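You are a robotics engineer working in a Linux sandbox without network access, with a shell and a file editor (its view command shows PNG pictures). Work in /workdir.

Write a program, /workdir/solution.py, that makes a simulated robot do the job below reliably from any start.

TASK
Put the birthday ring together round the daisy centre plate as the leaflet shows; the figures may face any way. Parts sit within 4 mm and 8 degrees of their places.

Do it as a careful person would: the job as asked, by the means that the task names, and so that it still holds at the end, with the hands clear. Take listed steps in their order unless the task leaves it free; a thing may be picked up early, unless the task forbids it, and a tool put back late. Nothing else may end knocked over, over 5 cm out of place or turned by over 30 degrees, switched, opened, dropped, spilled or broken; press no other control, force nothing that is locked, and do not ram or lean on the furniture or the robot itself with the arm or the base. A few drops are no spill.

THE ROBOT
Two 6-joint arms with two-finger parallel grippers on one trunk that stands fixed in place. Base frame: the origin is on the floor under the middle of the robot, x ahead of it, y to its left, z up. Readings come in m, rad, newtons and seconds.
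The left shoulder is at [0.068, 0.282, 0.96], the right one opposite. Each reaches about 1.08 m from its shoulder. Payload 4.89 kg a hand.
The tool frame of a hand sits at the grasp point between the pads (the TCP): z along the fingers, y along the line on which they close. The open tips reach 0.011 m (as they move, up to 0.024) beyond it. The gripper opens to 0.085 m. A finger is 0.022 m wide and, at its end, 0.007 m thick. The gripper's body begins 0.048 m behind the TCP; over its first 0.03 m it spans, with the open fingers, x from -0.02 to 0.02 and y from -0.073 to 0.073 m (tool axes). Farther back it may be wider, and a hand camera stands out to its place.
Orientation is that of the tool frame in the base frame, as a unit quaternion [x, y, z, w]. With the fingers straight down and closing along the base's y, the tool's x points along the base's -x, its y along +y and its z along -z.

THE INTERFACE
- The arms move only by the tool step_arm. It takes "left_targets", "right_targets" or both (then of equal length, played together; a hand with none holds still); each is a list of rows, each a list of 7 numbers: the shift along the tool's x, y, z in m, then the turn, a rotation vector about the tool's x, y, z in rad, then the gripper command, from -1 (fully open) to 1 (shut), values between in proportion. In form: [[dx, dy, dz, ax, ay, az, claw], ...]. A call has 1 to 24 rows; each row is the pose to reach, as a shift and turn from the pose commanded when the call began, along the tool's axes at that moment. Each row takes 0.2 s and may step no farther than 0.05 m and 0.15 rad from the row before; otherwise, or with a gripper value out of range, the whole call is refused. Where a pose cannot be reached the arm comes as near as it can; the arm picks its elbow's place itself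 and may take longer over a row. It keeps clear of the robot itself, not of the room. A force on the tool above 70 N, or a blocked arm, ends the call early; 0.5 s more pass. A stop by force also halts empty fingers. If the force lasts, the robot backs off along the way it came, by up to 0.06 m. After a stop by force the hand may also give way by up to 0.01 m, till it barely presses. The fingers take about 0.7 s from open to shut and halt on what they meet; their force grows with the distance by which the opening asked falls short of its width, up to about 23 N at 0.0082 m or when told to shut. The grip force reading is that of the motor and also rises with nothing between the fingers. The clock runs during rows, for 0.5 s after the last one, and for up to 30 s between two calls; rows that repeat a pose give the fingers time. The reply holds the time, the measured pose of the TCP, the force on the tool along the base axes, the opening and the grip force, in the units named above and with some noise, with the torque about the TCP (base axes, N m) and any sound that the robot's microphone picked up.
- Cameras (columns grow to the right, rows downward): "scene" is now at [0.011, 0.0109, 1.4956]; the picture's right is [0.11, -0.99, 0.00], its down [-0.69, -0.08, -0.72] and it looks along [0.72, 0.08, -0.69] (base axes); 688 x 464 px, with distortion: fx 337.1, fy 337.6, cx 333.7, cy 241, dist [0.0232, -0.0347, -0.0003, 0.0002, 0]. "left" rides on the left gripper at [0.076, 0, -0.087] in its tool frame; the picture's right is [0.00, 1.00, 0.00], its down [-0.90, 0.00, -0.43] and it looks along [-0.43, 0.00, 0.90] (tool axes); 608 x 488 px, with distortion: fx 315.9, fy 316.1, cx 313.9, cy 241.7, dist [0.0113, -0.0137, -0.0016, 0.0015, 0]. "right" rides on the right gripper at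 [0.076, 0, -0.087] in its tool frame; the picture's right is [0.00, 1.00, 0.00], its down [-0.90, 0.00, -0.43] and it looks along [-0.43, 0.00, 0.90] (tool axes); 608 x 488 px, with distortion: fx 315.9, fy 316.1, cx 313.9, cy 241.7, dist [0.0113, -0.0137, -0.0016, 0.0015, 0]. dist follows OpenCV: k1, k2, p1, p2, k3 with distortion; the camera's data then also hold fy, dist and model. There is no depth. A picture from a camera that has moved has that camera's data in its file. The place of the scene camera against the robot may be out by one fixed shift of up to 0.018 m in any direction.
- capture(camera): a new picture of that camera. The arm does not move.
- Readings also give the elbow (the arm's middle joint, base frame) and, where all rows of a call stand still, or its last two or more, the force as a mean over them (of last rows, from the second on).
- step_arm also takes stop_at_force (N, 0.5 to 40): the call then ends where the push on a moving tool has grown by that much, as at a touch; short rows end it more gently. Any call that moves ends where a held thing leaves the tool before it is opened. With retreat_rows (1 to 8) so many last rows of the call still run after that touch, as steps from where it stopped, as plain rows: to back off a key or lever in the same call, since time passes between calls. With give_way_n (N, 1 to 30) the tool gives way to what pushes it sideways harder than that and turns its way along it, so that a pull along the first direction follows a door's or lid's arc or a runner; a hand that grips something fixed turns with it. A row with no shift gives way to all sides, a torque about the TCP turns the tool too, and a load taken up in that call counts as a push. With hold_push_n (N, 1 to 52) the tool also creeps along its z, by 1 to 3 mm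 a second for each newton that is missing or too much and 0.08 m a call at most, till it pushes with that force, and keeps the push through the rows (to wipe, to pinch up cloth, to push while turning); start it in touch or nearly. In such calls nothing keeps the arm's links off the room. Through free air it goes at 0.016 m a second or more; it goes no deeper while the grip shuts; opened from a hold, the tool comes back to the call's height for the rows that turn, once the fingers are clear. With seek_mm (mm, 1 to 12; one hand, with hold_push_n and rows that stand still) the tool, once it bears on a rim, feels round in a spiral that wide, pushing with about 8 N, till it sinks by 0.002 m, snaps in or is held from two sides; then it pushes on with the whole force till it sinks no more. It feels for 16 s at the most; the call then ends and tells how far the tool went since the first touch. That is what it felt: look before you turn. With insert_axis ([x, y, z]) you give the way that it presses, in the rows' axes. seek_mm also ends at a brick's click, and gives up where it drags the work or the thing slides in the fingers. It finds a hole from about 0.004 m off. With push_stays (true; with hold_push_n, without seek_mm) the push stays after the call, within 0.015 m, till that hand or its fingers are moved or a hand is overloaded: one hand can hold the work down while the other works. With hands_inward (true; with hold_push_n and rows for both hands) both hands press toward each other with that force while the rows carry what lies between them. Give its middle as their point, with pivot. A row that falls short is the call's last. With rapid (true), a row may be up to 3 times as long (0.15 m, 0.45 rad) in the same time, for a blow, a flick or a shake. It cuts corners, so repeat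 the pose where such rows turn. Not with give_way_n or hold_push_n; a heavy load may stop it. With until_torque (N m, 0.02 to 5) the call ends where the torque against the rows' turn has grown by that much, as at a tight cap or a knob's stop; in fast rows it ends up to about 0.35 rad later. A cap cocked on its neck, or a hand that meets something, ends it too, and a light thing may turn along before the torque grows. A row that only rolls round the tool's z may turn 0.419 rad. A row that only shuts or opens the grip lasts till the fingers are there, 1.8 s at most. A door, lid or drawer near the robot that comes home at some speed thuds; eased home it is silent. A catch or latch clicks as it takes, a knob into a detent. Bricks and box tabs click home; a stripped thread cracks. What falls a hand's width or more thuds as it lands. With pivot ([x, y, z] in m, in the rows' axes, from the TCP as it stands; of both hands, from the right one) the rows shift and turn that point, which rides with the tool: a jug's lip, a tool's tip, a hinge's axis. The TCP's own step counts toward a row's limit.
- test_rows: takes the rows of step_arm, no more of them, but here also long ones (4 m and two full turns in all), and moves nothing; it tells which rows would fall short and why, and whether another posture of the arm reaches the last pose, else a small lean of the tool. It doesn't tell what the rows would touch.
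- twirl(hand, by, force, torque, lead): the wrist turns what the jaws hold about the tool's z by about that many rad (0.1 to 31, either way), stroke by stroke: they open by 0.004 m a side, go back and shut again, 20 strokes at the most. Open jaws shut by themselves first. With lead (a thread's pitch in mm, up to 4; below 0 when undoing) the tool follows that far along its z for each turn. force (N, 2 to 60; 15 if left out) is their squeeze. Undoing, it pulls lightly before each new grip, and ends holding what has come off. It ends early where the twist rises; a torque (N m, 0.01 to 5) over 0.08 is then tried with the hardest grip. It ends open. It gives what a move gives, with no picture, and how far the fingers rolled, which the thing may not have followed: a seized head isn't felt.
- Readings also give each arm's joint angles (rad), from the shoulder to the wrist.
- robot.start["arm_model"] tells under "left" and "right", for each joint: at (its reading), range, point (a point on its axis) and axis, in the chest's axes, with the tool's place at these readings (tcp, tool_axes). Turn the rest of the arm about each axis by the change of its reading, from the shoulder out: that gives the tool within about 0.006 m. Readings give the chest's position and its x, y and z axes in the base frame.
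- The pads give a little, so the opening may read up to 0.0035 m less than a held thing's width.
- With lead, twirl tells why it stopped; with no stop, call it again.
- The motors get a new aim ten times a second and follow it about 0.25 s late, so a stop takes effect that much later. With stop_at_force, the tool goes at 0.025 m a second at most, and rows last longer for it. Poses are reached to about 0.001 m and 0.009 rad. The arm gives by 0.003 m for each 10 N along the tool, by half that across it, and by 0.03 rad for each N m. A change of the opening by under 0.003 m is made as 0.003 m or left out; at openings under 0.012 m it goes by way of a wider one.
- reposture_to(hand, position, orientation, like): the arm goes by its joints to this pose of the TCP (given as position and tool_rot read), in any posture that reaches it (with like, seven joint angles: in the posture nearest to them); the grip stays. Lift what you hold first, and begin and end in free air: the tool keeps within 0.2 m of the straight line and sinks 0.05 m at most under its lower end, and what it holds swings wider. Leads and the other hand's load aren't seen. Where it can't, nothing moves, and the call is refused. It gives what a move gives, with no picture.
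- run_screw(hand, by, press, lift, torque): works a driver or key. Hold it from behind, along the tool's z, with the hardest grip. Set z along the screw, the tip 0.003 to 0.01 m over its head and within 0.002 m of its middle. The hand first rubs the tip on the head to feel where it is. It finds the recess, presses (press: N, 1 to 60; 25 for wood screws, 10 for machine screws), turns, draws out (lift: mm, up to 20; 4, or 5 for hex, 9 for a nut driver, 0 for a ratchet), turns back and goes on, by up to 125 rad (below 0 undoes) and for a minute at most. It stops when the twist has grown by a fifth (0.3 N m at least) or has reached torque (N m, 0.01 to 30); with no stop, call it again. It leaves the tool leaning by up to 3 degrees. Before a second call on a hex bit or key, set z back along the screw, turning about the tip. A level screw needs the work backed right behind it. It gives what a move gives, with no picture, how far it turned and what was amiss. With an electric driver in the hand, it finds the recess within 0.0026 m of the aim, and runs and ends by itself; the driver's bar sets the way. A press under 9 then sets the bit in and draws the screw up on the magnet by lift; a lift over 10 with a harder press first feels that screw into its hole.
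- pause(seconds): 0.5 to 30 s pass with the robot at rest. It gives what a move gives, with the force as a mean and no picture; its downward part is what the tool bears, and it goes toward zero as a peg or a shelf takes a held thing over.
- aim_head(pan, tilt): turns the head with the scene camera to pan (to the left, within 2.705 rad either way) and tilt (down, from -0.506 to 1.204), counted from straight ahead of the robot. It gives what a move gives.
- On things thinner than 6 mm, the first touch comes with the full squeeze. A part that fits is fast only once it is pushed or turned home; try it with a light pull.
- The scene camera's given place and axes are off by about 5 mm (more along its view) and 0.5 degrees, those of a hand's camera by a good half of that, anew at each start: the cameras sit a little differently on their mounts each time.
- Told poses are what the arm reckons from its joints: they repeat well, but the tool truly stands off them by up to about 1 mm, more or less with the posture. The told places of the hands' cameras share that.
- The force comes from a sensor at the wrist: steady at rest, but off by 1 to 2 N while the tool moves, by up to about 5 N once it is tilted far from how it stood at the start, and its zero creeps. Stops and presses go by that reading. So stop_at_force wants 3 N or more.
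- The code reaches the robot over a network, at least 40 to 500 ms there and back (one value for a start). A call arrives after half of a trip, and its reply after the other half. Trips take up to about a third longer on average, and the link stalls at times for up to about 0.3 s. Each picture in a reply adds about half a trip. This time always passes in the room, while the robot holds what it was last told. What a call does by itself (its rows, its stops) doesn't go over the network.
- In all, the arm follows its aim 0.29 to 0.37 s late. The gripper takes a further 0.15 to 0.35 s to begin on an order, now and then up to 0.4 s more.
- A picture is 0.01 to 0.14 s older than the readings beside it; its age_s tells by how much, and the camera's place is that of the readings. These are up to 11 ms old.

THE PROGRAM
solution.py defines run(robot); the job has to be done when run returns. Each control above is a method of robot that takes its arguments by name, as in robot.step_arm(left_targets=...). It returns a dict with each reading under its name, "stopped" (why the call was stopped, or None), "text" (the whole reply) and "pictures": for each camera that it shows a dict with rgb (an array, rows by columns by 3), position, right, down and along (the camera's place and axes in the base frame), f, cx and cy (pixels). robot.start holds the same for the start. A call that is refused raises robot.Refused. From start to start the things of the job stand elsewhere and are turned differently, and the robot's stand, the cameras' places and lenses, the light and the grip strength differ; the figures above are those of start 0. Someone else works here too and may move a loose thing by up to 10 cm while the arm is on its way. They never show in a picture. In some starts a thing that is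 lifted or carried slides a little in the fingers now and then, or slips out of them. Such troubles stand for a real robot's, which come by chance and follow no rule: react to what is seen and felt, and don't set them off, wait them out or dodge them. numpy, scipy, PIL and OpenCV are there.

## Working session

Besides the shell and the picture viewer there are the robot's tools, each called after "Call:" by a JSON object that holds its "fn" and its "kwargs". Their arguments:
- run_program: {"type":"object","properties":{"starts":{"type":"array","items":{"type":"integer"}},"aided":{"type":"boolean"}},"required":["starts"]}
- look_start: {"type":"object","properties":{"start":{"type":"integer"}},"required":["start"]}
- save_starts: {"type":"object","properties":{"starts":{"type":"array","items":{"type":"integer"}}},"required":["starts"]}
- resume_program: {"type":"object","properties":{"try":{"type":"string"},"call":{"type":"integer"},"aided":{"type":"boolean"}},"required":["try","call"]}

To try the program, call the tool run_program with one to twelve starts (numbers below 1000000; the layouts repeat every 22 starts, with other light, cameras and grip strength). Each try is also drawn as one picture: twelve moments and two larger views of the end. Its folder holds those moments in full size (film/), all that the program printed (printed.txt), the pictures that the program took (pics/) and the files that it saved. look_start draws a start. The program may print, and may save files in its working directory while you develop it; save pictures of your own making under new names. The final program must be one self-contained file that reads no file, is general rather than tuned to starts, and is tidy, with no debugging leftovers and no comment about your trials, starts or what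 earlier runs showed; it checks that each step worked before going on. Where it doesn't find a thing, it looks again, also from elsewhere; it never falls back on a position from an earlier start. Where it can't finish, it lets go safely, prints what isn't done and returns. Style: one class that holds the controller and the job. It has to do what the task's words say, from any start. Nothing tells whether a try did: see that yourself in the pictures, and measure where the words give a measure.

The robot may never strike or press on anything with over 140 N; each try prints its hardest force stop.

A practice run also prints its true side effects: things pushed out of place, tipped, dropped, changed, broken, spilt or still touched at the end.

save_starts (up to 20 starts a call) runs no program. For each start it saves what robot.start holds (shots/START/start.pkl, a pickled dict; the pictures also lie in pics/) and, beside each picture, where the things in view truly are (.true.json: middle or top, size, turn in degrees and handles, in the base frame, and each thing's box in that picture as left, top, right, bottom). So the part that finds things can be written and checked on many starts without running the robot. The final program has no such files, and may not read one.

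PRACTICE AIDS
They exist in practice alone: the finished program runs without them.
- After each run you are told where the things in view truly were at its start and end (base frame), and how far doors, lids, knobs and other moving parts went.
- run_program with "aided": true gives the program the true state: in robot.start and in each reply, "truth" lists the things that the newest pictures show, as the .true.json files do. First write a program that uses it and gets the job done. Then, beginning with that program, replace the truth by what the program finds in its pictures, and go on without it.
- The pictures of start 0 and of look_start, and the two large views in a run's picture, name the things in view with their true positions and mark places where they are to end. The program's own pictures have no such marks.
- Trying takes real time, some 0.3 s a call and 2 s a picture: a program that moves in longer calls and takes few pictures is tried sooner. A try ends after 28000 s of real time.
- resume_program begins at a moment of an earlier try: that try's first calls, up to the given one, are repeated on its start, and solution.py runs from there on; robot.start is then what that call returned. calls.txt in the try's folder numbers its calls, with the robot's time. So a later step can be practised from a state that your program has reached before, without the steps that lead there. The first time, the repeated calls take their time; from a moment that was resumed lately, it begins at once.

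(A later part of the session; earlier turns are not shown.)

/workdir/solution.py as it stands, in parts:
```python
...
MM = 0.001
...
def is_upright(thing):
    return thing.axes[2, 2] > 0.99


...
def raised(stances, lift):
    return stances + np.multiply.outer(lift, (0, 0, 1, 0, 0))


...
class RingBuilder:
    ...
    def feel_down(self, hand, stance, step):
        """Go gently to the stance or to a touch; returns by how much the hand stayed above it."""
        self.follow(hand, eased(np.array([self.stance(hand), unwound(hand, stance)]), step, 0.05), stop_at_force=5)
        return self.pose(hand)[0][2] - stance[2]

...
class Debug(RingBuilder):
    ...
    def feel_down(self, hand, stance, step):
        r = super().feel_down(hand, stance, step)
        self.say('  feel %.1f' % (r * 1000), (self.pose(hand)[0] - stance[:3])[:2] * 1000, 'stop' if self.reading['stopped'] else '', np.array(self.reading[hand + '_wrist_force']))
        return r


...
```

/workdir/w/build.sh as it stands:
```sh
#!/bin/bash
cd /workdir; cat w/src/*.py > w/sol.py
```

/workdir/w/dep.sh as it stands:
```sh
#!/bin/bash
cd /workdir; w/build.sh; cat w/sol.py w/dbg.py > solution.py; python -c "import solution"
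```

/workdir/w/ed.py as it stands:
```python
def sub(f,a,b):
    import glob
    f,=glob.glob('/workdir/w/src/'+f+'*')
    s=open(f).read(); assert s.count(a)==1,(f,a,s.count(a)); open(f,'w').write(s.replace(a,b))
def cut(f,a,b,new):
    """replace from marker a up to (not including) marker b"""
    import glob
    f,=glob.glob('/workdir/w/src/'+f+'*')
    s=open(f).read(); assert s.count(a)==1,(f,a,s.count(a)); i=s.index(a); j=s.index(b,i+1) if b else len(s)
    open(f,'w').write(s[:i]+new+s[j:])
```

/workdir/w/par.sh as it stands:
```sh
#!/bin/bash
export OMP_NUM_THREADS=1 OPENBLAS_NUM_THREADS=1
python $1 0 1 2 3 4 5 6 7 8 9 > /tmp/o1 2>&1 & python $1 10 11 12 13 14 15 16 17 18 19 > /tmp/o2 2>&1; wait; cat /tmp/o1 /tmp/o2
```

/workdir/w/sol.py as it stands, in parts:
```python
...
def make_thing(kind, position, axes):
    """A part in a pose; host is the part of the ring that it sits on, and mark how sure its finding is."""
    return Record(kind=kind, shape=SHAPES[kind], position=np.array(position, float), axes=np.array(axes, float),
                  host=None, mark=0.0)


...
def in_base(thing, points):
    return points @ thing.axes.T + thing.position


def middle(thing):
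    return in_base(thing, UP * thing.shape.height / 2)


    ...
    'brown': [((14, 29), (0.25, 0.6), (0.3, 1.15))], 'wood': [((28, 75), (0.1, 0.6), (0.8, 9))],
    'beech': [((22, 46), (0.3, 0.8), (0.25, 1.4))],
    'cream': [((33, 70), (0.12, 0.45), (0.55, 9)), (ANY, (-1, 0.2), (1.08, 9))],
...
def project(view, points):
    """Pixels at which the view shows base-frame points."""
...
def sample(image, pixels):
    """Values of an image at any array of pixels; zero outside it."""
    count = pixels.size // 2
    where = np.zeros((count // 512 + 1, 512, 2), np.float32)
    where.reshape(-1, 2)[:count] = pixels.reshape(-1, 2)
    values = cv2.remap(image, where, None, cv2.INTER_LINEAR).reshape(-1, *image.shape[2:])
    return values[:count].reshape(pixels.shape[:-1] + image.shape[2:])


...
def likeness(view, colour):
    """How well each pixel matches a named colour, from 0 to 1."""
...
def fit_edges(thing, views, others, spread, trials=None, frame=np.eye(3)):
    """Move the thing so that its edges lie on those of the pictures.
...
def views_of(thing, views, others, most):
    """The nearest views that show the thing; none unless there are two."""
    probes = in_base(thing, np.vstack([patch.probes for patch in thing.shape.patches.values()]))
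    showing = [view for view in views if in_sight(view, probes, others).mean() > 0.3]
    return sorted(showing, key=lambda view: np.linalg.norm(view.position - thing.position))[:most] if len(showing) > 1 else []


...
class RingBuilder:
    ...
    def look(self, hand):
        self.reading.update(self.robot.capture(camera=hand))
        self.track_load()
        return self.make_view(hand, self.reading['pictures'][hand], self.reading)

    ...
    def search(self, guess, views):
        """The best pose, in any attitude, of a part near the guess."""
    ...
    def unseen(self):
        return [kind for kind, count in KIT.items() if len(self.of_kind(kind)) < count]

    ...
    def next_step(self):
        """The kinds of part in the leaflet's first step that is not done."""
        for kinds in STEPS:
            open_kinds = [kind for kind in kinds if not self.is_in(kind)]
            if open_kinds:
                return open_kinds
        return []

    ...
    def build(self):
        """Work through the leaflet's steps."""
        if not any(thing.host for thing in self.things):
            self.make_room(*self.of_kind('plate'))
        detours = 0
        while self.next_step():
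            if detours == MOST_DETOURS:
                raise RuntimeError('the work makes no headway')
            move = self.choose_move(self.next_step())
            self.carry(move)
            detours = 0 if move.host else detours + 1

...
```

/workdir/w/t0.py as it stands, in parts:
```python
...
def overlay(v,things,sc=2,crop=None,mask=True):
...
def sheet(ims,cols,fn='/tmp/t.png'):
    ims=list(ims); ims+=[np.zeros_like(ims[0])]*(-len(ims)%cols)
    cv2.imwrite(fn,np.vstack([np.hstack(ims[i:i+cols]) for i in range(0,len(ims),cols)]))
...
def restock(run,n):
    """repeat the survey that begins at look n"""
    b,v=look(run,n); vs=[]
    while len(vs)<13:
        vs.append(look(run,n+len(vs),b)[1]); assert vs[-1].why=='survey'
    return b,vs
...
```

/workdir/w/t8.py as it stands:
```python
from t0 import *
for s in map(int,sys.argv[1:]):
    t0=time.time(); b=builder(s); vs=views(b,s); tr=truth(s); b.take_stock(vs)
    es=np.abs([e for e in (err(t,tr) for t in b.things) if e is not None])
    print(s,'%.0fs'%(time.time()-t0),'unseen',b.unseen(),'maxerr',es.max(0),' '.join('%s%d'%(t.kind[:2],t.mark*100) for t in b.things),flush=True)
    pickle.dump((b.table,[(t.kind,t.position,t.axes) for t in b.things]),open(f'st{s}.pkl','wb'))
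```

```bash
cd /workdir; cut -c1-200 runs/019*/printed.txt | head -70
```

```text
 371.0   #16 close holder 3 0.78 -> 0.75 [952.1  79.2 751.9] [85.9 62.7  9.6] err [ 0.1  0.3 -0.1 -0. ] tilt 64
 385.4   #17 close holder 1 0.75 -> 0.73 [1041.9 -224.1  751. ] [88.3 62.6  9.3] err [ 0.9 -0.  -0.9  0. ] tilt 64
 410.6   #21 close daisy 4 0.73 -> 0.78 [ 735.8 -327.5  747.6] [-145.8   96.4   90. ] err [-0.3 -0.5  0.5 -0.2] tilt 97
 410.6 stock z 0.7401 unseen [] ra93 pl87 ye90 or96 bl95 gr92 ho86 ho84 fi74 he89 la78 ca90 ca87 ca86 ca82 ho74 ho73 da77
 410.6   TRUE brass candle holder [0.952, 0.079, 0.752] yaw 148.0 tilt 64 [0.729, 0.775]
 410.6   TRUE daisy figure [0.736, -0.327, 0.747] yaw 124.0 tilt 97 [0.735, 0.759]
 410.6   TRUE brass candle holder [1.041, -0.224, 0.752] yaw -33.0 tilt 64 [0.729, 0.775]
 410.6 MOVE holder left to table cost 7.3 [951.4  68.7] [990.9  84. ] [-45.  29.] [-0. 29.] LEAN 63->63 w28
 425.6   #22 confirm holder True 0.79/99 moved [ 0.5 -0.7 -0.1] err [ 0.7 -0.4 -0.1 -0. ] tilt 64
 430.0   feel -0.2 [ 0.2 -0.1]  [ 0.8 -0.3  0.9]
 438.4   #23 load 0.273972602739726 moved [0.2 0.  0.3] [-0. -0. -0.] err [ 2.6  0.1 -1.  -0. ] tilt 60 open 25.2
 442.9   feel 0.6 [0.4 0. ]  [ 0.5 -0.8  2.2]
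 516.2   #37 close holder 1 0.70 -> 0.72 [1041.3 -223.7  751.7] [88.9 62.4  1.4] err [ 0.3  0.3 -0.2  0. ] tilt 64
 543.5   #40 close holder 3 0.78 -> 0.76 [979.8  91.8 752.2] [144.4  63.   -4.1] err [-1.3 -0.2  0.2 -0. ] tilt 64
 572.8   #44 close daisy 4 0.73 -> 0.80 [ 735.8 -327.4  747.3] [-145.7   95.9   90. ] err [-0.3 -0.5  0.2 -0.2] tilt 97
 572.8 stock z 0.7401 unseen [] ra87 pl85 ye91 or95 bl94 gr92 ho87 ho84 fi78 he91 la74 ca91 ca84 ca81 ca77 ho72 ho76 da79
 572.8   TRUE brass candle holder [0.981, 0.092, 0.752] yaw -159.0 tilt 64 [0.729, 0.775]
 572.8   TRUE daisy figure [0.736, -0.327, 0.747] yaw 124.0 tilt 97 [0.735, 0.759]
 572.8   TRUE brass candle holder [1.041, -0.224, 0.752] yaw -33.0 tilt 64 [0.729, 0.775]
 572.8 MOVE holder right to table cost 7.7 [1041.1 -234.3] [953.  -97.5] [15. 29.] [75. 29.] LEAN 62->62 w28
 583.2   #45 confirm holder True 0.60/92 moved [ 0.4 -0.1 -0. ] err [ 0.5  0.3 -0.3  0. ] tilt 64
 587.5   feel -0.4 [-0.4  0. ]  [-0.5 -0.2 -0.3]
 599.6   #46 load 0.6666666666666666 moved [-0.5 -0.4 -0.5] [-0.1 -0.1 -0.1] err [-0.4  0.9  0.3  0. ] tilt 64 open 27.6
 604.1   feel 1.5 [ 0.4 -0. ]  [-1.6 -0.3  4.6]
 702.5   #62 close holder 3 0.76 -> 0.78 [979.8  91.7 752.3] [145.   62.5  -4.8] err [-1.3 -0.2  0.4 -0. ] tilt 64
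 728.1   #65 close holder 3 0.75 -> 0.75 [943.3 -92.9 752.7] [148.2  64.5   1.9] err [-0.8  0.1  0.7  0. ] tilt 64
 753.2   #69 close daisy 4 0.72 -> 0.79 [ 735.8 -327.4  747.5] [-145.9   96.    90. ] err [-0.3 -0.5  0.4 -0.3] tilt 97
 753.2 stock z 0.7401 unseen [] ra85 pl85 ye92 or96 bl94 gr94 ho87 ho82 fi75 he90 la73 ca85 ca79 ca79 ca78 ho78 ho74 da79
 753.2   TRUE brass candle holder [0.981, 0.092, 0.752] yaw -159.0 tilt 64 [0.729, 0.775]
 753.2   TRUE daisy figure [0.736, -0.327, 0.747] yaw 124.0 tilt 97 [0.735, 0.759]
 753.2   TRUE brass candle holder [0.944, -0.093, 0.752] yaw 25.0 tilt 64 [0.729, 0.775]
 753.2 MOVE holder left to table cost 3.8 [988.5  85.7] [984.  92.] [-35.  32.] [124.8 -30.5] LEAN 63->0 w28
 767.2   #70 confirm holder True 0.98/83 moved [ 0.5 -0.3 -0.2] err [-0.8 -0.6  0.2 -0. ] tilt 64
 771.5   feel 0.2 [-0.1  0. ]  [ 0.7 -0.4  1.5]
 787.5   #71 load 0.8085106382978723 moved [-0.3  0.2 -0.1] [0. 0. 0.] err [-0.3 -0.1  1.1 -0. ] tilt 1 open 27.6
 792.5   feel 2.7 [-0.   0.6] stop [ 0.6 -0.2  2. ]
 796.0   #72 confirm holder True 0.92/65 moved [0.1 0.5 0.1] err [-1.   0.2  0.3 -0. ] tilt 0
 796.0 MOVE holder right to table cost 4.3 [952.4 -98.6] [944. -92.] [148.2 -24. ] [73.1 40.5] LEAN 65->0 w28
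 812.1   #73 confirm holder True 0.75/106 moved [ 0.2 -0.1 -0.1] err [-0.5  0.2  0.6  0. ] tilt 64
 816.3   feel -0.1 [ 0.1 -0.3]  [0.2 0.2 0.1]
 826.1   #74 load 0.6623376623376623 moved [0.2 0.1 0.4] [ 0.  0. -0.] err [-0.6 -0.8  0.5  0. ] tilt 2 open 27.6
 830.6   feel 2.4 [0.1 0.1]  [-2.8 -0.8  5.5]
 834.5   #75 confirm holder True 0.69/101 moved [0.7 1.4 0.2] err [0.6 1.5 0.3 0. ] tilt 0
 834.5 MOVE daisy right to table cost 13.4 [ 757.5 -312.7] [ 823.4 -299.2] [-90.   0.] [-15.   0.] LEAN 96->96 w52
 846.9   #76 confirm daisy True 0.72/137 moved [0.  0.  0.1] err [-0.5 -0.2  0.6 -0.5] tilt 97
 851.0   feel 0.2 [-0.3  0. ]  [-0.4  0.   1.2]
 861.2   #77 load 0.7047619047619048 moved [-0.1 -0.1 -0.4] [ 0.  -0.1 -0.2] err [ 0.2 -1.   0.4 -0.8] tilt 96 open 49.9
 865.8   SLIP daisy from [ 823.7 -299.   750.6] tcp rise -0.3 stopped in row 9 (right hand): the force on the tool changed by as much as was asked; the commanded pose now lies on the row's line, as fa
Setback: the daisy slipped out of the fingers
 977.5   #94 close daisy 4 0.49 -> 0.79 [ 889.  -324.4  747.6] [164.   97.7  90. ] err [-0.1 -0.3  0.6 -0.2] tilt 97
 977.5 stock z 0.7401 unseen [] ra86 pl87 ye93 or96 bl95 gr95 ho85 ho84 ho83 ho82 fi80 he88 la78 ca93 ca84 ca83 ca82 da78
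 977.5   TRUE daisy figure [0.889, -0.324, 0.747] yaw 74.0 tilt 97 [0.736, 0.759]
 977.5 MOVE daisy right to table cost 10.5 [ 914.1 -331.6] [ 856. -316.] [-16.  48.] [-75.  -49.7] LEAN 98->0 w31
 986.7   #95 confirm daisy True 0.89/137 moved [-0.1  0.1 -0.3] err [-0.2 -0.2  0.3 -0.1] tilt 97
 990.9   feel -0.8 [0.  0.3]  [ 0.4 -0.2 -1.3]
1001.5   #96 load 0.6164383561643836 moved [-0.4 -0.   0.4] [ 0.   0.1 -0.1] err [-0.4 -0.6  0.5 -1.7] tilt 2 open 30.4
1006.2   feel 3.0 [-0.4 -0.5] stop [-2.4 -1.7  2.7]
1009.6   #97 confirm daisy True 0.80/104 moved [1.1 0.5 0.1] err [-0.1  0.  -0.3 -0.1] tilt 0
1069.9 stock z 0.7401 unseen [] ra87 pl86 ye92 or95 bl94 gr94 ho84 ho83 ho80 ho79 fi77 he87 la77 da84 ca91 ca84 ca82 ca80
Not put in: yellow, green, blue, orange, holder, daisy, heart, fir, ladybird, candle
```

```bash
cd /workdir/w; ls ../runs | tail -3; grep -n "feel_down(hand, raised(stance, -2" src/70_job.py; tail -12 ../solution.py
```

```text
017_start9
018_start3
019_start3
317:            if self.feel_down(hand, raised(stance, -2 * MM), 0.002) < (rim - 0.003 if host else 0.014):
        print('stopped for study')

class Rescue(Debug):
    def next_step(self):
        return ['holder'] if any(not is_upright(t) for t in self.things) else []

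MOST_LOOKS = 110
def run(robot):
    try:
        Rescue(robot).run()
    except SystemExit:
        print('stopped for study')
```

View /workdir/runs/019_start3/film.png

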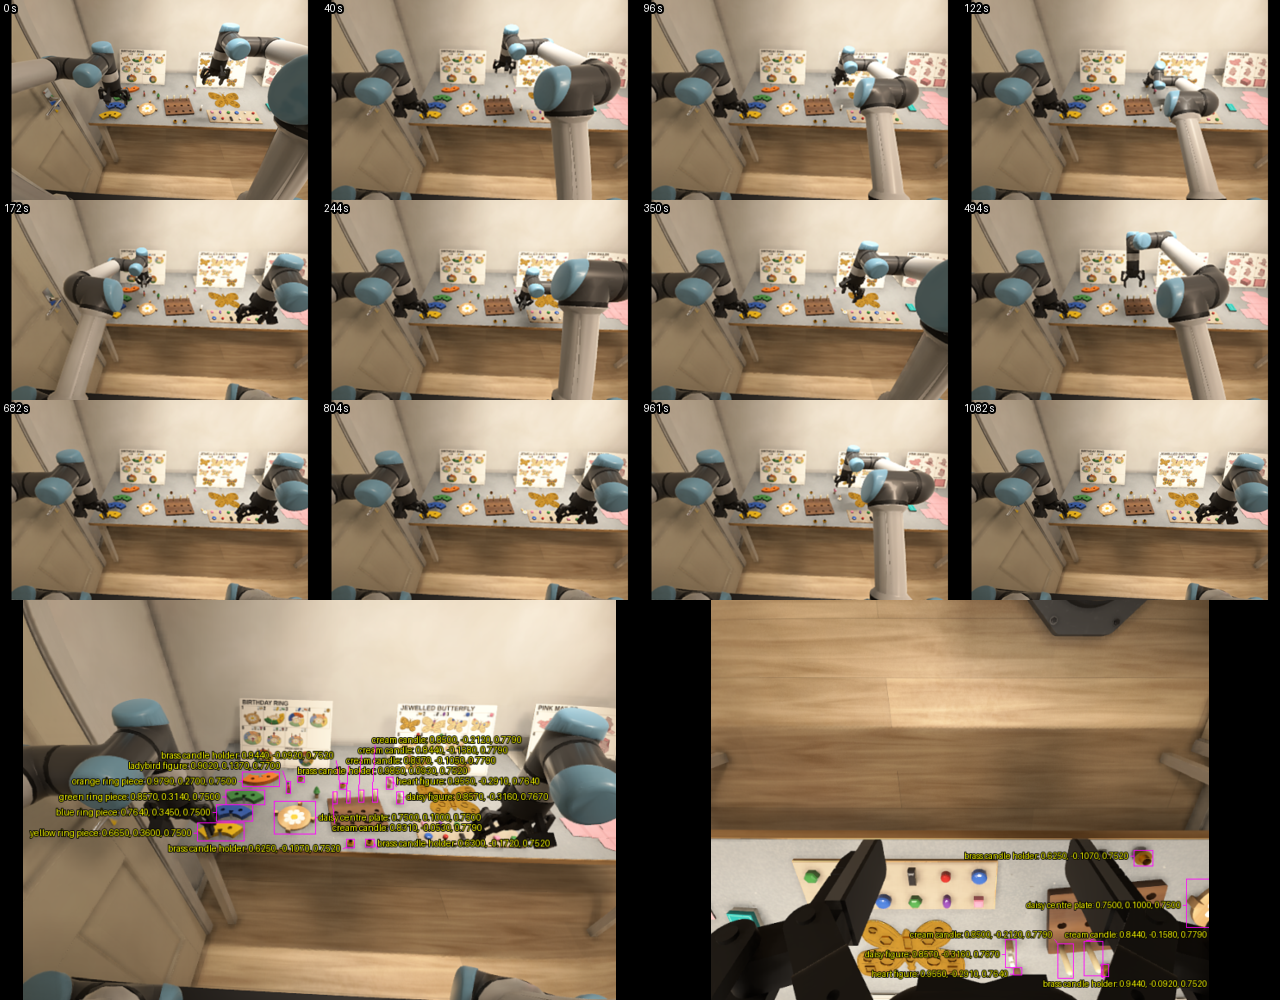

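```bash
cd /workdir/w; python - <<'E'
from ed import *
sub('70','''            if self.feel_down(hand, raised(stance, -2 * MM), 0.002) < (rim - 0.003 if host else 0.014):''',
'''            press = 2 * MM if is_upright(goal) else -MM
            if self.feel_down(hand, raised(stance, -press), 0.002) < (rim - 0.003 if host else 0.014):''')
E
sed -i 's/MOST_LOOKS = 110/MOST_LOOKS = 170/' x_rescue.py; ./dep.sh; cat x_rescue.py >> ../solution.py; sed -n '130,138p' ../runs/017_start12/calls.txt
```

```text
130 243.4 s step_arm
131 245.2 s step_arm
132 247.0 s step_arm
133 248.4 s step_arm
134 251.7 s step_arm
135 254.1 s step_arm
136 254.2 s capture
137 256.3 s step_arm
138 256.4 s capture
```

Call:
{"fn": "resume_program", "kwargs": {"try": "017_start12", "call": 135, "aided": true}}

```text
start 12: the program ran to its end; ended at 1494 s after 474 calls; force stops 0; side effects: none; picture: runs/020_start12/film.png
truly, at the start (base frame, m): daisy centre plate middle [0.87, 0.132, 0.75], turned 39.0 degrees; green ring piece middle [0.85, 0.345, 0.75], turned 0.0 degrees; brass candle holder middle [0.685, 0.059, 0.752], turned -152.0 degrees; cream candle middle [0.857, -0.065, 0.779], turned -90.0 degrees; heart figure middle [1.006, -0.147, 0.764], turned 82.0 degrees; yellow ring piece middle [0.676, 0.347, 0.75], turned -2.0 degrees; brass candle holder middle [0.957, -0.294, 0.752], turned -46.0 degrees; cream candle middle [0.857, -0.118, 0.779], turned -90.0 degrees; daisy figure middle [0.641, -0.112, 0.767], turned 49.0 degrees; orange ring piece middle [0.962, 0.355, 0.75], turned -9.0 degrees; brass candle holder middle [0.681, -0.061, 0.752], turned 76.0 degrees; cream candle middle [0.857, -0.171, 0.779], turned -90.0 degrees; ladybird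 figure middle [0.699, 0.206, 0.77], turned 22.0 degrees; blue ring piece middle [0.764, 0.345, 0.75], turned 0.0 degrees; brass candle holder middle [0.623, 0.036, 0.752], turned -83.0 degrees; cream candle middle [0.857, -0.224, 0.779], turned -90.0 degrees
truly, at the end (base frame, m): daisy centre plate middle [0.87, 0.132, 0.75], turned 39.0 degrees; green ring piece middle [0.85, 0.345, 0.75], turned 0.0 degrees; brass candle holder middle [0.715, 0.044, 0.752], turned -169.0 degrees; cream candle middle [0.733, -0.015, 0.746], turned 50.0 degrees; heart figure middle [0.769, 0.008, 0.747], turned 6.0 degrees; yellow ring piece middle [0.676, 0.347, 0.75], turned -2.0 degrees; brass candle holder middle [0.974, -0.391, 0.752], turned -40.0 degrees; cream candle middle [0.829, -0.119, 0.791], turned -90.0 degrees; daisy figure middle [0.656, -0.082, 0.767], turned 135.0 degrees; orange ring piece middle [0.962, 0.355, 0.75], turned -9.0 degrees; brass candle holder middle [0.679, 0.115, 0.752], turned 112.0 degrees; cream candle middle [0.843, -0.179, 0.791], turned -81.0 degrees; ladybird figure middle [0.704, 0.198, 0.77], turned 21.0 degrees; blue ring piece middle [0.764, 0.345, 0.75], turned 0.0 degrees; brass candle holder middle [0.607, 0.122, 0.752], turned -88.0 degrees; cream candle middle [0.895, -0.243, 0.757], turned -152.0 degrees
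86 ho85 ho80 ho73 fi72 la78 ca82 ca75 da80 ca84 ca83
1197.7   TRUE cream candle [0.995, 0.054, 0.746] yaw 52.0 tilt 90 [0.738, 0.754]
1197.7   TRUE heart figure [0.766, 0.007, 0.747] yaw 8.0 tilt 98 [0.736, 0.759]
1197.7   TRUE daisy figure [0.622, -0.053, 0.747] yaw 62.0 tilt 97 [0.736, 0.759]
1197.7   TRUE cream candle [0.895, -0.243, 0.757] yaw -152.0 tilt 112 [0.736, 0.777]
1307.9   #149 close heart 4 0.53 -> 0.43 [765.7   7.1 746.2] [-82.1  99.6  90. ] err [-0.3  0.1 -0.8 -0.2] tilt 98
1335.8   #153 close heart 4 0.36 -> 0.26 [735.8 -52.4 749. ] [-164.7  113.5   90. ] err [-30.2 -59.4   2.   86.1] tilt 98
1356.5   #157 close heart 4 0.31 -> 0.00 [808.9 -53.7 750.8] [-162.9   89.7   90. ] err [ 42.9 -60.7   3.8 -80.9] tilt 98
1380.9   #161 close daisy 4 0.81 -> 0.84 [621.4 -53.1 744.9] [152.   97.1  90. ] err [-0.7 -0.  -2.1 -0.2] tilt 97
1394.2   #162 close candle 1 0.76 -> 0.77 [995.5  53.3 747.5] [-37.5  89.6  -5.2] err [-1.3  0.7  1.5 -0. ] tilt 90
1420.5   #166 close candle 4 0.71 -> 0.87 [ 897.6 -244.3  754. ] [-18.5 111.7  -6.3] err [ 0.6 -0.6 -2.2 -0. ] tilt 112
1420.5 stock z 0.7393 unseen ['heart'] ra90 pl90 ye89 or95 bl94 gr96 ho88 ho85 ho73 ho72 fi67 la78 ca81 ca80 da83 ca76 ca86
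1420.5   TRUE cream candle [0.995, 0.054, 0.746] yaw 52.0 tilt 90 [0.738, 0.754]
1420.5   TRUE heart figure [0.766, 0.007, 0.747] yaw 8.0 tilt 98 [0.736, 0.759]
1420.5   TRUE daisy figure [0.622, -0.053, 0.747] yaw 62.0 tilt 97 [0.736, 0.759]
1420.5   TRUE cream candle [0.895, -0.243, 0.757] yaw -152.0 tilt 112 [0.736, 0.777]
1420.5 MOVE daisy left to table cost 12.5 [644.5 -65.4] [656. -84.] [-28.  40.] [ 45.  -57.1] LEAN 97->0 w31
1432.8   #167 confirm daisy True 0.87/143 moved [0.8 0.4 0.7] err [ 0.1  0.4 -1.4 -0.1] tilt 97
1436.7   feel 0.4 [-0.3 -0.3]  [0.4 0.6 0.1]
1450.6   #168 load 0.4945054945054945 moved [-1.7 -0.2  1. ] [ 0.  0. -0.] err [-0.7 -0.9 -3.5 -0.2] tilt 3 open 30.4
1454.8   feel 0.1 [0.  0.1]  [-0.6 -0.4  2.5]
1458.0   #169 confirm daisy True 0.88/113 moved [-1.2  2.1  0.1] err [-1.2  0.1 -1.2 -0. ] tilt 0
1458.0 MOVE candle left to table cost 14.3 [966.  76.] [737.3  33.6] [-30.  29.] [-45.  29.] LEAN 90->90 w24
1467.6   #170 confirm candle True 0.94/115 moved [-1.3  1.3 -0.3] err [-2.6  1.9  1.2 -0. ] tilt 90
1471.2   feel 0.5 [0.2 0.1]  [0.4 0.5 1.5]
1482.6   #171 load 0.42028985507246375 moved [ 2.2 -0.   3.9] [-0.  -0.  -0.1] err [-3.   1.9 -3.6 -0. ] tilt 90 open 11.5
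1486.0   feel 9.7 [ 0.3 -0. ] stop [-0.1 -0.3  1.4]
stopped for study
```

```bash
cd /workdir; grep -v TRUE runs/020*/printed.txt | cut -c1-165 | head -90; grep TRUE runs/020*/printed.txt | head -7
```

```text
 342.9   #17 close holder 4 0.74 -> 0.72 [723.7 -52.3 765.6] [ 5.1 62.2  6.7] err [ 0.7 -0.3 -2.4 -0. ] tilt 64
 366.4   #21 close fir 4 0.74 -> 0.65 [ 684.9 -116.2  751.3] [86.7 78.4 12.9] err [-0.1  0.  -1.7  0. ] tilt 79
 380.7   #22 close heart 1 0.46 -> 0.55 [1041.3 -133.3  745.4] [-24.2  95.8  90. ] err [ 0.3 -0.3 -1.6 -0.2] tilt 98
 408.1   #26 close daisy 4 0.76 -> 0.77 [621.4 -53.1 745. ] [151.9  96.8  90. ] err [-0.8 -0.  -2.  -0.3] tilt 97
 421.5   #27 close candle 1 0.82 -> 0.84 [995.9  53.1 746.5] [-37.5  90.7 -19.3] err [-0.9  0.5  0.6  0. ] tilt 90
 462.3   #31 close candle 4 0.72 -> 0.77 [ 897.6 -244.4  753.9] [-18.5 111.6 -10.6] err [ 0.6 -0.7 -2.3 -0. ] tilt 112
 462.3 stock z 0.7393 unseen [] ra85 pl91 ye91 or95 bl95 gr93 ho84 ho78 ho74 la83 ca84 ca83 ho72 fi65 he55 da76 ca84 ca76
 462.3 MOVE holder right to table cost 3.5 [713.2 -53.3] [680. 116.] [  5.1 -24. ] [38.3 38.2] LEAN 62->0 w28
 471.9   #32 confirm holder True 0.69/105 moved [-0.4  0.1  0. ] err [ 0.3 -0.4 -2.4 -0. ] tilt 64
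 475.9   feel -0.1 [ 0.6 -0.3]  [ 0.2  0.7 -0.1]
 484.8   #33 load 0.7763157894736842 moved [ 0.5 -0.4  0.7] [-0. -0. -0.] err [ 1.5  0.3 -1.7 -0. ] tilt 3 open 27.3
 489.0   feel 1.1 [ 0.4 -0.1]  [ 0.2 -2.1  3.6]
 492.4   #34 confirm holder True 0.71/101 moved [-1.3 -1.  -0.1] err [ 0.1  0.  -0.9 -0. ] tilt 0
 492.4 MOVE fir left to table cost 7.8 [ 683.2 -146.3] [ 633.5 -152. ] [-0.  0.] [-45.   0.] LEAN 78->78 w64
 506.7   #35 confirm fir True 0.57/127 moved [1.  0.7 0.2] err [ 0.8  0.8 -1.5  0. ] tilt 79
 510.7   feel -0.3 [0.5 0.2]  [-0.2 -0.2  1.1]
 522.9   #36 load 0.6071428571428571 moved [ 0.   0.1 -0.4] [-0.   0.   0.1] err [ 0.7  0.3 -0.9  0. ] tilt 79 open 61.6
 527.0   feel 0.1 [ 0.8 -0.6]  [ 0.4 -0.9  0.6]
 616.5   #53 close fir 4 0.76 -> 0.70 [ 659.7 -135.7  751.3] [36.9 77.9  2.1] err [ 0.9  0.4 -1.6  0. ] tilt 79
 633.6   #54 close heart 1 0.43 -> 0.57 [1041.3 -133.3  745.3] [-24.4  95.7  90. ] err [ 0.3 -0.3 -1.7 -0.5] tilt 98
 658.8   #58 close daisy 4 0.79 -> 0.81 [621.3 -53.1 745.1] [152.  97.  90.] err [-0.8 -0.  -1.9 -0.3] tilt 97
 673.2   #59 close candle 1 0.85 -> 0.82 [995.7  53.1 746.8] [-37.2  91.1 -26. ] err [-1.1  0.4  0.8  0. ] tilt 90
 700.8   #63 close candle 4 0.73 -> 0.79 [ 897.6 -244.4  754. ] [-18.3 112.  -15.8] err [ 0.6 -0.7 -2.1 -0. ] tilt 112
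 700.8 stock z 0.7393 unseen [] ra89 pl87 ye88 or95 bl92 gr93 ho88 ho80 ho76 ho65 la82 ca83 ca80 fi69 he56 da80 ca82 ca79
 700.8 MOVE fir right to table cost 5.2 [ 635.7 -153.8] [648.  28.] [ 36.9 -40. ] [27.9 37.9] LEAN 78->0 w27
 711.8   #64 confirm fir True 0.62/133 moved [-0.6 -0.8  0.1] 
 715.8   feel 0.3 [0.2 0.3]  [ 0.4  1.1 -1.1]
 728.7   #65 load 0.5603448275862069 moved [-0.2 -0.5 -0.3] [ 0.  0. -0.]  open 26.9
 732.9   feel 2.1 [0.2 0.5]  [ 0.5 -1.6  5.3]
 736.5   #66 confirm fir True 0.81/133 moved [-1.5 -0.8  0.1] 
 736.5 MOVE heart right to table cost 14.7 [1019.5 -123.4] [763.9  27.6] [15. 29.] [-60.  29.] LEAN 96->96 w48
 744.3   #67 confirm heart True 0.68/112 moved [ 0.2  0.3 -0. ] err [ 0.3 -0.5 -1.7 -1.6] tilt 98
 747.9   feel -0.0 [0.2 0.1]  [ 0.7 -0.9  0.7]
 760.5   #68 load 0.28169014084507044 moved [ 1.6 -0.   2.7] [0. 0. 0.] err [ -2.9  -5.4  -5.2 -16.6] tilt 97 open 31.5
 764.5   feel 0.1 [0.3 0.2]  [ 1.1 -0.5  0.4]
 878.6   #85 close heart 4 0.54 -> 0.39 [765.5   7.2 746.8] [-82.2  99.4  90. ] err [-0.5  0.2 -0.2 -0.3] tilt 98
 903.3   #89 close heart 4 0.29 -> 0.19 [811.2 -56.6 751.9] [ 14.7  95.6 -90. ] err [ 45.2 -63.6   4.9 -82.2] tilt 98
 930.1   #93 close daisy 4 0.77 -> 0.81 [621.4 -53.2 745. ] [151.8  97.   90. ] err [-0.7 -0.2 -2.  -0.3] tilt 97
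 944.4   #94 close candle 1 0.81 -> 0.83 [996.3  52.9 746.5] [-37.4  90.4 -10.7] err [-0.5  0.2  0.6  0. ] tilt 90
 971.5   #98 close candle 4 0.75 -> 0.84 [ 897.8 -244.3  753.8] [-18.4 111.7  -4.6] err [ 0.8 -0.6 -2.4 -0. ] tilt 112
 971.5 stock z 0.7393 unseen ['heart'] ra93 pl89 ye89 or95 bl93 gr95 ho85 ho85 ho82 ho76 fi74 la82 ca81 ca79 da80 ca83 ca84
1084.7   #115 close heart 4 0.56 -> 0.41 [765.6   7.2 746.4] [-82.3  99.4  90. ] err [-0.4  0.2 -0.6 -0.3] tilt 98
1111.3   #119 close heart 4 0.33 -> 0.00 [723.9 -62.9 749.4] [ 75.8 111.3  90. ] err [-42.1 -69.9   2.4 -16.3] tilt 98
1132.6   #123 close heart 4 0.24 -> 0.25 [736.1 -51.4 747.9] [-166.4  120.4   90. ] err [-29.9 -58.4   0.9 -84.9] tilt 98
1159.2   #127 close daisy 4 0.76 -> 0.81 [621.3 -53.1 744.9] [152.   96.8  90. ] err [-0.8 -0.  -2.1 -0.2] tilt 97
1171.8   #128 close candle 1 0.82 -> 0.85 [996.   53.  746.1] [-37.3  90.8  15.7] err [-0.7  0.4  0.1  0. ] tilt 90
1197.7   #132 close candle 4 0.76 -> 0.84 [ 897.7 -244.4  753.9] [-18.3 111.7   8.6] err [ 0.7 -0.7 -2.3 -0. ] tilt 112
1197.7 stock z 0.7393 unseen ['heart'] ra92 pl84 ye93 or95 bl93 gr93 ho86 ho85 ho80 ho73 fi72 la78 ca82 ca75 da80 ca84 ca83
1307.9   #149 close heart 4 0.53 -> 0.43 [765.7   7.1 746.2] [-82.1  99.6  90. ] err [-0.3  0.1 -0.8 -0.2] tilt 98
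1335.8   #153 close heart 4 0.36 -> 0.26 [735.8 -52.4 749. ] [-164.7  113.5   90. ] err [-30.2 -59.4   2.   86.1] tilt 98
1356.5   #157 close heart 4 0.31 -> 0.00 [808.9 -53.7 750.8] [-162.9   89.7   90. ] err [ 42.9 -60.7   3.8 -80.9] tilt 98
1380.9   #161 close daisy 4 0.81 -> 0.84 [621.4 -53.1 744.9] [152.   97.1  90. ] err [-0.7 -0.  -2.1 -0.2] tilt 97
1394.2   #162 close candle 1 0.76 -> 0.77 [995.5  53.3 747.5] [-37.5  89.6  -5.2] err [-1.3  0.7  1.5 -0. ] tilt 90
1420.5   #166 close candle 4 0.71 -> 0.87 [ 897.6 -244.3  754. ] [-18.5 111.7  -6.3] err [ 0.6 -0.6 -2.2 -0. ] tilt 112
1420.5 stock z 0.7393 unseen ['heart'] ra90 pl90 ye89 or95 bl94 gr96 ho88 ho85 ho73 ho72 fi67 la78 ca81 ca80 da83 ca76 ca86
1420.5 MOVE daisy left to table cost 12.5 [644.5 -65.4] [656. -84.] [-28.  40.] [ 45.  -57.1] LEAN 97->0 w31
1432.8   #167 confirm daisy True 0.87/143 moved [0.8 0.4 0.7] err [ 0.1  0.4 -1.4 -0.1] tilt 97
1436.7   feel 0.4 [-0.3 -0.3]  [0.4 0.6 0.1]
1450.6   #168 load 0.4945054945054945 moved [-1.7 -0.2  1. ] [ 0.  0. -0.] err [-0.7 -0.9 -3.5 -0.2] tilt 3 open 30.4
1454.8   feel 0.1 [0.  0.1]  [-0.6 -0.4  2.5]
1458.0   #169 confirm daisy True 0.88/113 moved [-1.2  2.1  0.1] err [-1.2  0.1 -1.2 -0. ] tilt 0
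1458.0 MOVE candle left to table cost 14.3 [966.  76.] [737.3  33.6] [-30.  29.] [-45.  29.] LEAN 90->90 w24
1467.6   #170 confirm candle True 0.94/115 moved [-1.3  1.3 -0.3] err [-2.6  1.9  1.2 -0. ] tilt 90
1471.2   feel 0.5 [0.2 0.1]  [0.4 0.5 1.5]
1482.6   #171 load 0.42028985507246375 moved [ 2.2 -0.   3.9] [-0.  -0.  -0.1] err [-3.   1.9 -3.6 -0. ] tilt 90 open 11.5
1486.0   feel 9.7 [ 0.3 -0. ] stop [-0.1 -0.3  1.4]
stopped for study
 462.3   TRUE cream candle [0.995, 0.054, 0.746] yaw 52.0 tilt 90 [0.738, 0.754]
 462.3   TRUE heart figure [1.041, -0.133, 0.747] yaw 66.0 tilt 98 [0.736, 0.759]
 462.3   TRUE daisy figure [0.622, -0.053, 0.747] yaw 62.0 tilt 97 [0.736, 0.759]
 462.3   TRUE brass candle holder [0.723, -0.052, 0.768] yaw 86.0 tilt 64 [0.747, 0.789]
 462.3   TRUE cream candle [0.895, -0.243, 0.757] yaw -152.0 tilt 112 [0.736, 0.777]
 462.3   TRUE fir figure [0.685, -0.116, 0.753] yaw 8.0 tilt 79 [0.729, 0.778]
 700.8   TRUE cream candle [0.995, 0.054, 0.746] yaw 52.0 tilt 90 [0.738, 0.754]
```

```bash
cd /workdir/w; cat > t23.py <<'E'
from t19 import *
b,vs=restock('020_start12',69); cl=[look('020_start12',n,b)[1] for n in range(82,86)]
b.things=[t for t in look('020_start12',90)[0].things if t.kind!='heart']
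g=make_thing('heart',(.766,.007,.75),np.eye(3)); t=b.search(g,vs+cl); sh=views_of(t,vs+cl,b.things,6)
print(t.mark,fit_edges(make_thing('heart',t.position,t.axes),sh,b.things,[1e-5]*6))
for c,p in t.shape.patches.items():
    for v in sh:
        px=project(v,in_base(t,p.probes)); print(c,sample(likeness(v,c),px).mean().round(2),[np.median(sample(ch.astype(np.float32),px)).round(2) for ch in v.hsv],np.median(sample(v.rgb,px),0))
sheet([overlay(v,[t],2,(middle(t),100)) for v in sh],3)
E
python t23.py | sed 's/np.float32//g'
```

```text
0.3928700778765834 (np.float64(0.7402597402597403), 693)
pink 0.93 [(-21.73), (0.31), (1.46)] [240.98 167.11 178.66]
pink 0.95 [(-21.22), (0.34), (1.53)] [227.05 148.16 162.84]
pink 0.96 [(-34.7), (0.25), (1.38)] [231.36 170.31 190.94]
pink 0.99 [(-31.7), (0.25), (1.52)] [228.   167.22 182.56]
pink 0.94 [(-25.45), (0.3), (1.48)] [253.77 179.35 200.84]
pink 0.02 [(271.7), (0.09), (1.16)] [254.66 242.56 254.48]
beech 0.29 [(34.05), (0.44), (1.55)] [212.21 166.45 105.82]
beech 0.25 [(33.49), (0.45), (1.54)] [196.6  154.6   97.74]
beech 0.53 [(36.68), (0.36), (1.38)] [223.69 188.26 130.86]
beech 0.11 [(35.23), (0.4), (1.61)] [215.77 175.09 114.86]
beech 0.3 [(34.56), (0.43), (1.51)] [232.98 190.38 127.68]
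beech 0.14 [(54.22), (0.19), (1.17)] [254.92 253.44 196.24]
```

View /tmp/t.png

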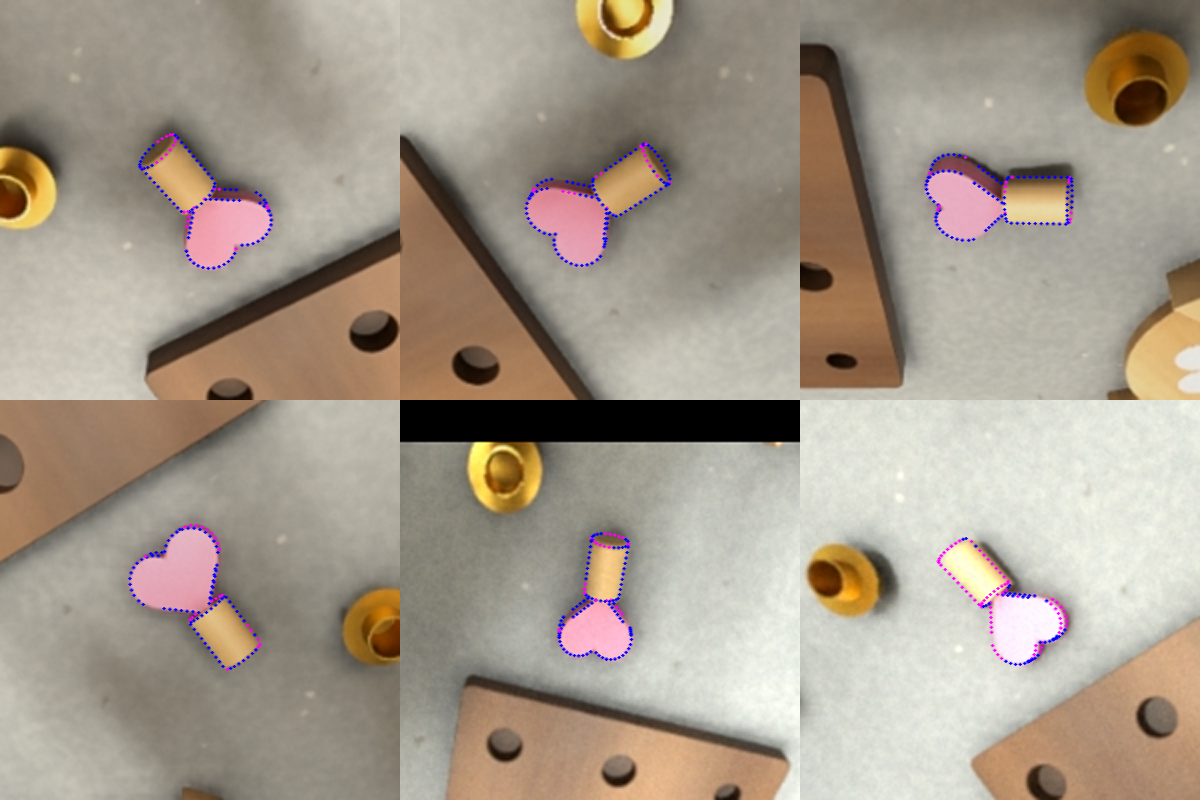

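```bash
cd /workdir/w; python - <<'E'
from ed import *
sub('30',"'beech': [((22, 46), (0.3, 0.8), (0.25, 1.4))],","'beech': [((22, 46), (0.28, 0.8), (0.25, 1.9))],")
sub('70',"        while self.next_step():\n            if detours","        while self.next_step() and not self.unseen():\n            if detours")
E
./build.sh; python t23.py | head -1; sed -i 's/b=builder(s); vs=views(b,s)/b=builder(s); b.look_round=lambda t:[]; vs=views(b,s)/' t8.py; timeout 560 ./par.sh t8.py | cut -c1-170; ./dep.sh
```

```text
0.7268847795163584 (np.float64(0.7402597402597403), 693)
0 15s unseen [] maxerr [1.06 0.65 2.5  1.15] ra92 pl90 ye93 or95 bl93 gr93 ho87 ho83 ho81 fi76 he85 la79 da76 ca94 ca87 ca84 ca83 ho71
1 12s unseen [] maxerr [1.23 1.08 1.3  0.89] ra90 pl86 ye89 or94 bl93 gr93 ho85 ho85 ho84 ho80 fi75 he88 la72 da80 ca88 ca83 ca81 ca78
2 12s unseen [] maxerr [0.82 0.69 1.71 1.53] ra90 pl88 ye95 or95 bl93 gr95 ho88 ho87 ho87 ho84 fi80 he86 la87 da83 ca93 ca87 ca86 ca84
3 12s unseen [] maxerr [0.97 1.12 0.95 0.45] ra94 pl86 ye89 or96 bl95 gr92 ho85 ho83 ho82 ho81 fi76 he91 la77 da78 ca92 ca81 ca80 ca78
4 12s unseen [] maxerr [1.71 0.75 1.11 0.58] ra90 pl85 ye95 or96 bl90 gr92 ho85 ho84 ho82 ho81 fi72 he78 la78 da74 ca88 ca82 ca79 ca79
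5 12s unseen [] maxerr [1.08 1.36 1.51 0.45] ra93 pl91 ye92 or95 bl93 gr95 ho85 ho83 ho80 ho71 fi78 he74 la82 da77 ca74 ca73 ca72 ca70
6 12s unseen [] maxerr [0.98 0.79 1.13 0.49] ra92 pl90 ye95 or96 bl95 gr93 ho89 ho87 ho86 ho85 fi85 he89 la82 da83 ca91 ca85 ca85 ca84
7 12s unseen [] maxerr [1.26 1.28 1.78 0.77] ra88 pl88 ye90 or93 bl93 gr92 ho85 ho85 ho84 ho81 fi79 he84 la72 da78 ca88 ca87 ca85 ca84
8 12s unseen [] maxerr [0.65 0.88 1.56 0.54] ra86 pl92 ye95 or97 bl95 gr95 ho89 ho88 ho87 ho80 fi82 he89 la84 da81 ca91 ca87 ca84 ca81
9 11s unseen [] maxerr [0.58 0.67 1.58 0.64] ra90 pl90 ye95 or96 bl95 gr92 ho86 ho84 ho84 ho78 fi87 he88 la80 da80 ca95 ca86 ca85 ca84
10 12s unseen [] maxerr [0.93 0.66 1.24 1.06] ra84 pl88 ye95 or97 bl93 gr95 ho86 ho82 ho82 ho80 fi74 he91 la75 da72 ca89 ca85 ca84 ca81
11 12s unseen [] maxerr [0.54 0.97 2.42 0.96] ra90 pl87 ye91 or94 bl92 gr95 ho90 ho85 ho84 ho83 fi88 he90 la85 da77 ca89 ca87 ca87 ca83
12 11s unseen [] maxerr [1.06 1.01 1.17 1.22] ra91 pl90 ye93 or95 bl96 gr93 ho83 ho80 ho80 ho76 fi77 he88 la82 da80 ca85 ca84 ca80 ca70
13 12s unseen [] maxerr [0.79 0.96 1.33 1.34] ra90 pl86 ye90 or95 bl92 gr94 ho87 ho81 ho79 ho78 fi89 he91 la78 da75 ca83 ca79 ca77 ca71
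14 12s unseen [] maxerr [0.86 1.14 2.   1.05] ra92 pl91 ye95 or95 bl96 gr93 ho90 ho89 ho85 ho76 fi87 he80 la72 da81 ca94 ca84 ca83 ca83
15 13s unseen [] maxerr [1.01 0.98 1.66 1.  ] ra84 pl89 ye93 or96 bl93 gr94 ho88 ho87 ho86 ho80 fi73 he90 la76 da81 ca91 ca90 ca88 ca87
16 11s unseen [] maxerr [0.99 1.36 2.62 0.66] ra90 pl89 ye94 or95 bl94 gr93 ho83 ho82 ho82 ho76 fi85 he89 la78 da73 ca86 ca81 ca79 ca74
17 12s unseen [] maxerr [1.41 1.16 2.02 0.59] ra94 pl92 ye91 or95 bl89 gr95 ho91 ho88 ho87 ho84 fi86 he89 la88 da82 ca88 ca87 ca87 ca85
18 11s unseen [] maxerr [1.35 2.04 2.28 0.65] ra91 pl91 ye93 or93 bl93 gr92 ho88 ho86 ho85 ho84 fi79 he91 la73 da78 ca81 ca74 ca72 ca71
19 11s unseen [] maxerr [0.75 1.25 1.72 0.58] ra88 pl89 ye92 or95 bl92 gr95 ho86 ho86 ho86 ho79 fi72 he87 la73 da82 ca91 ca87 ca83 ca82
```

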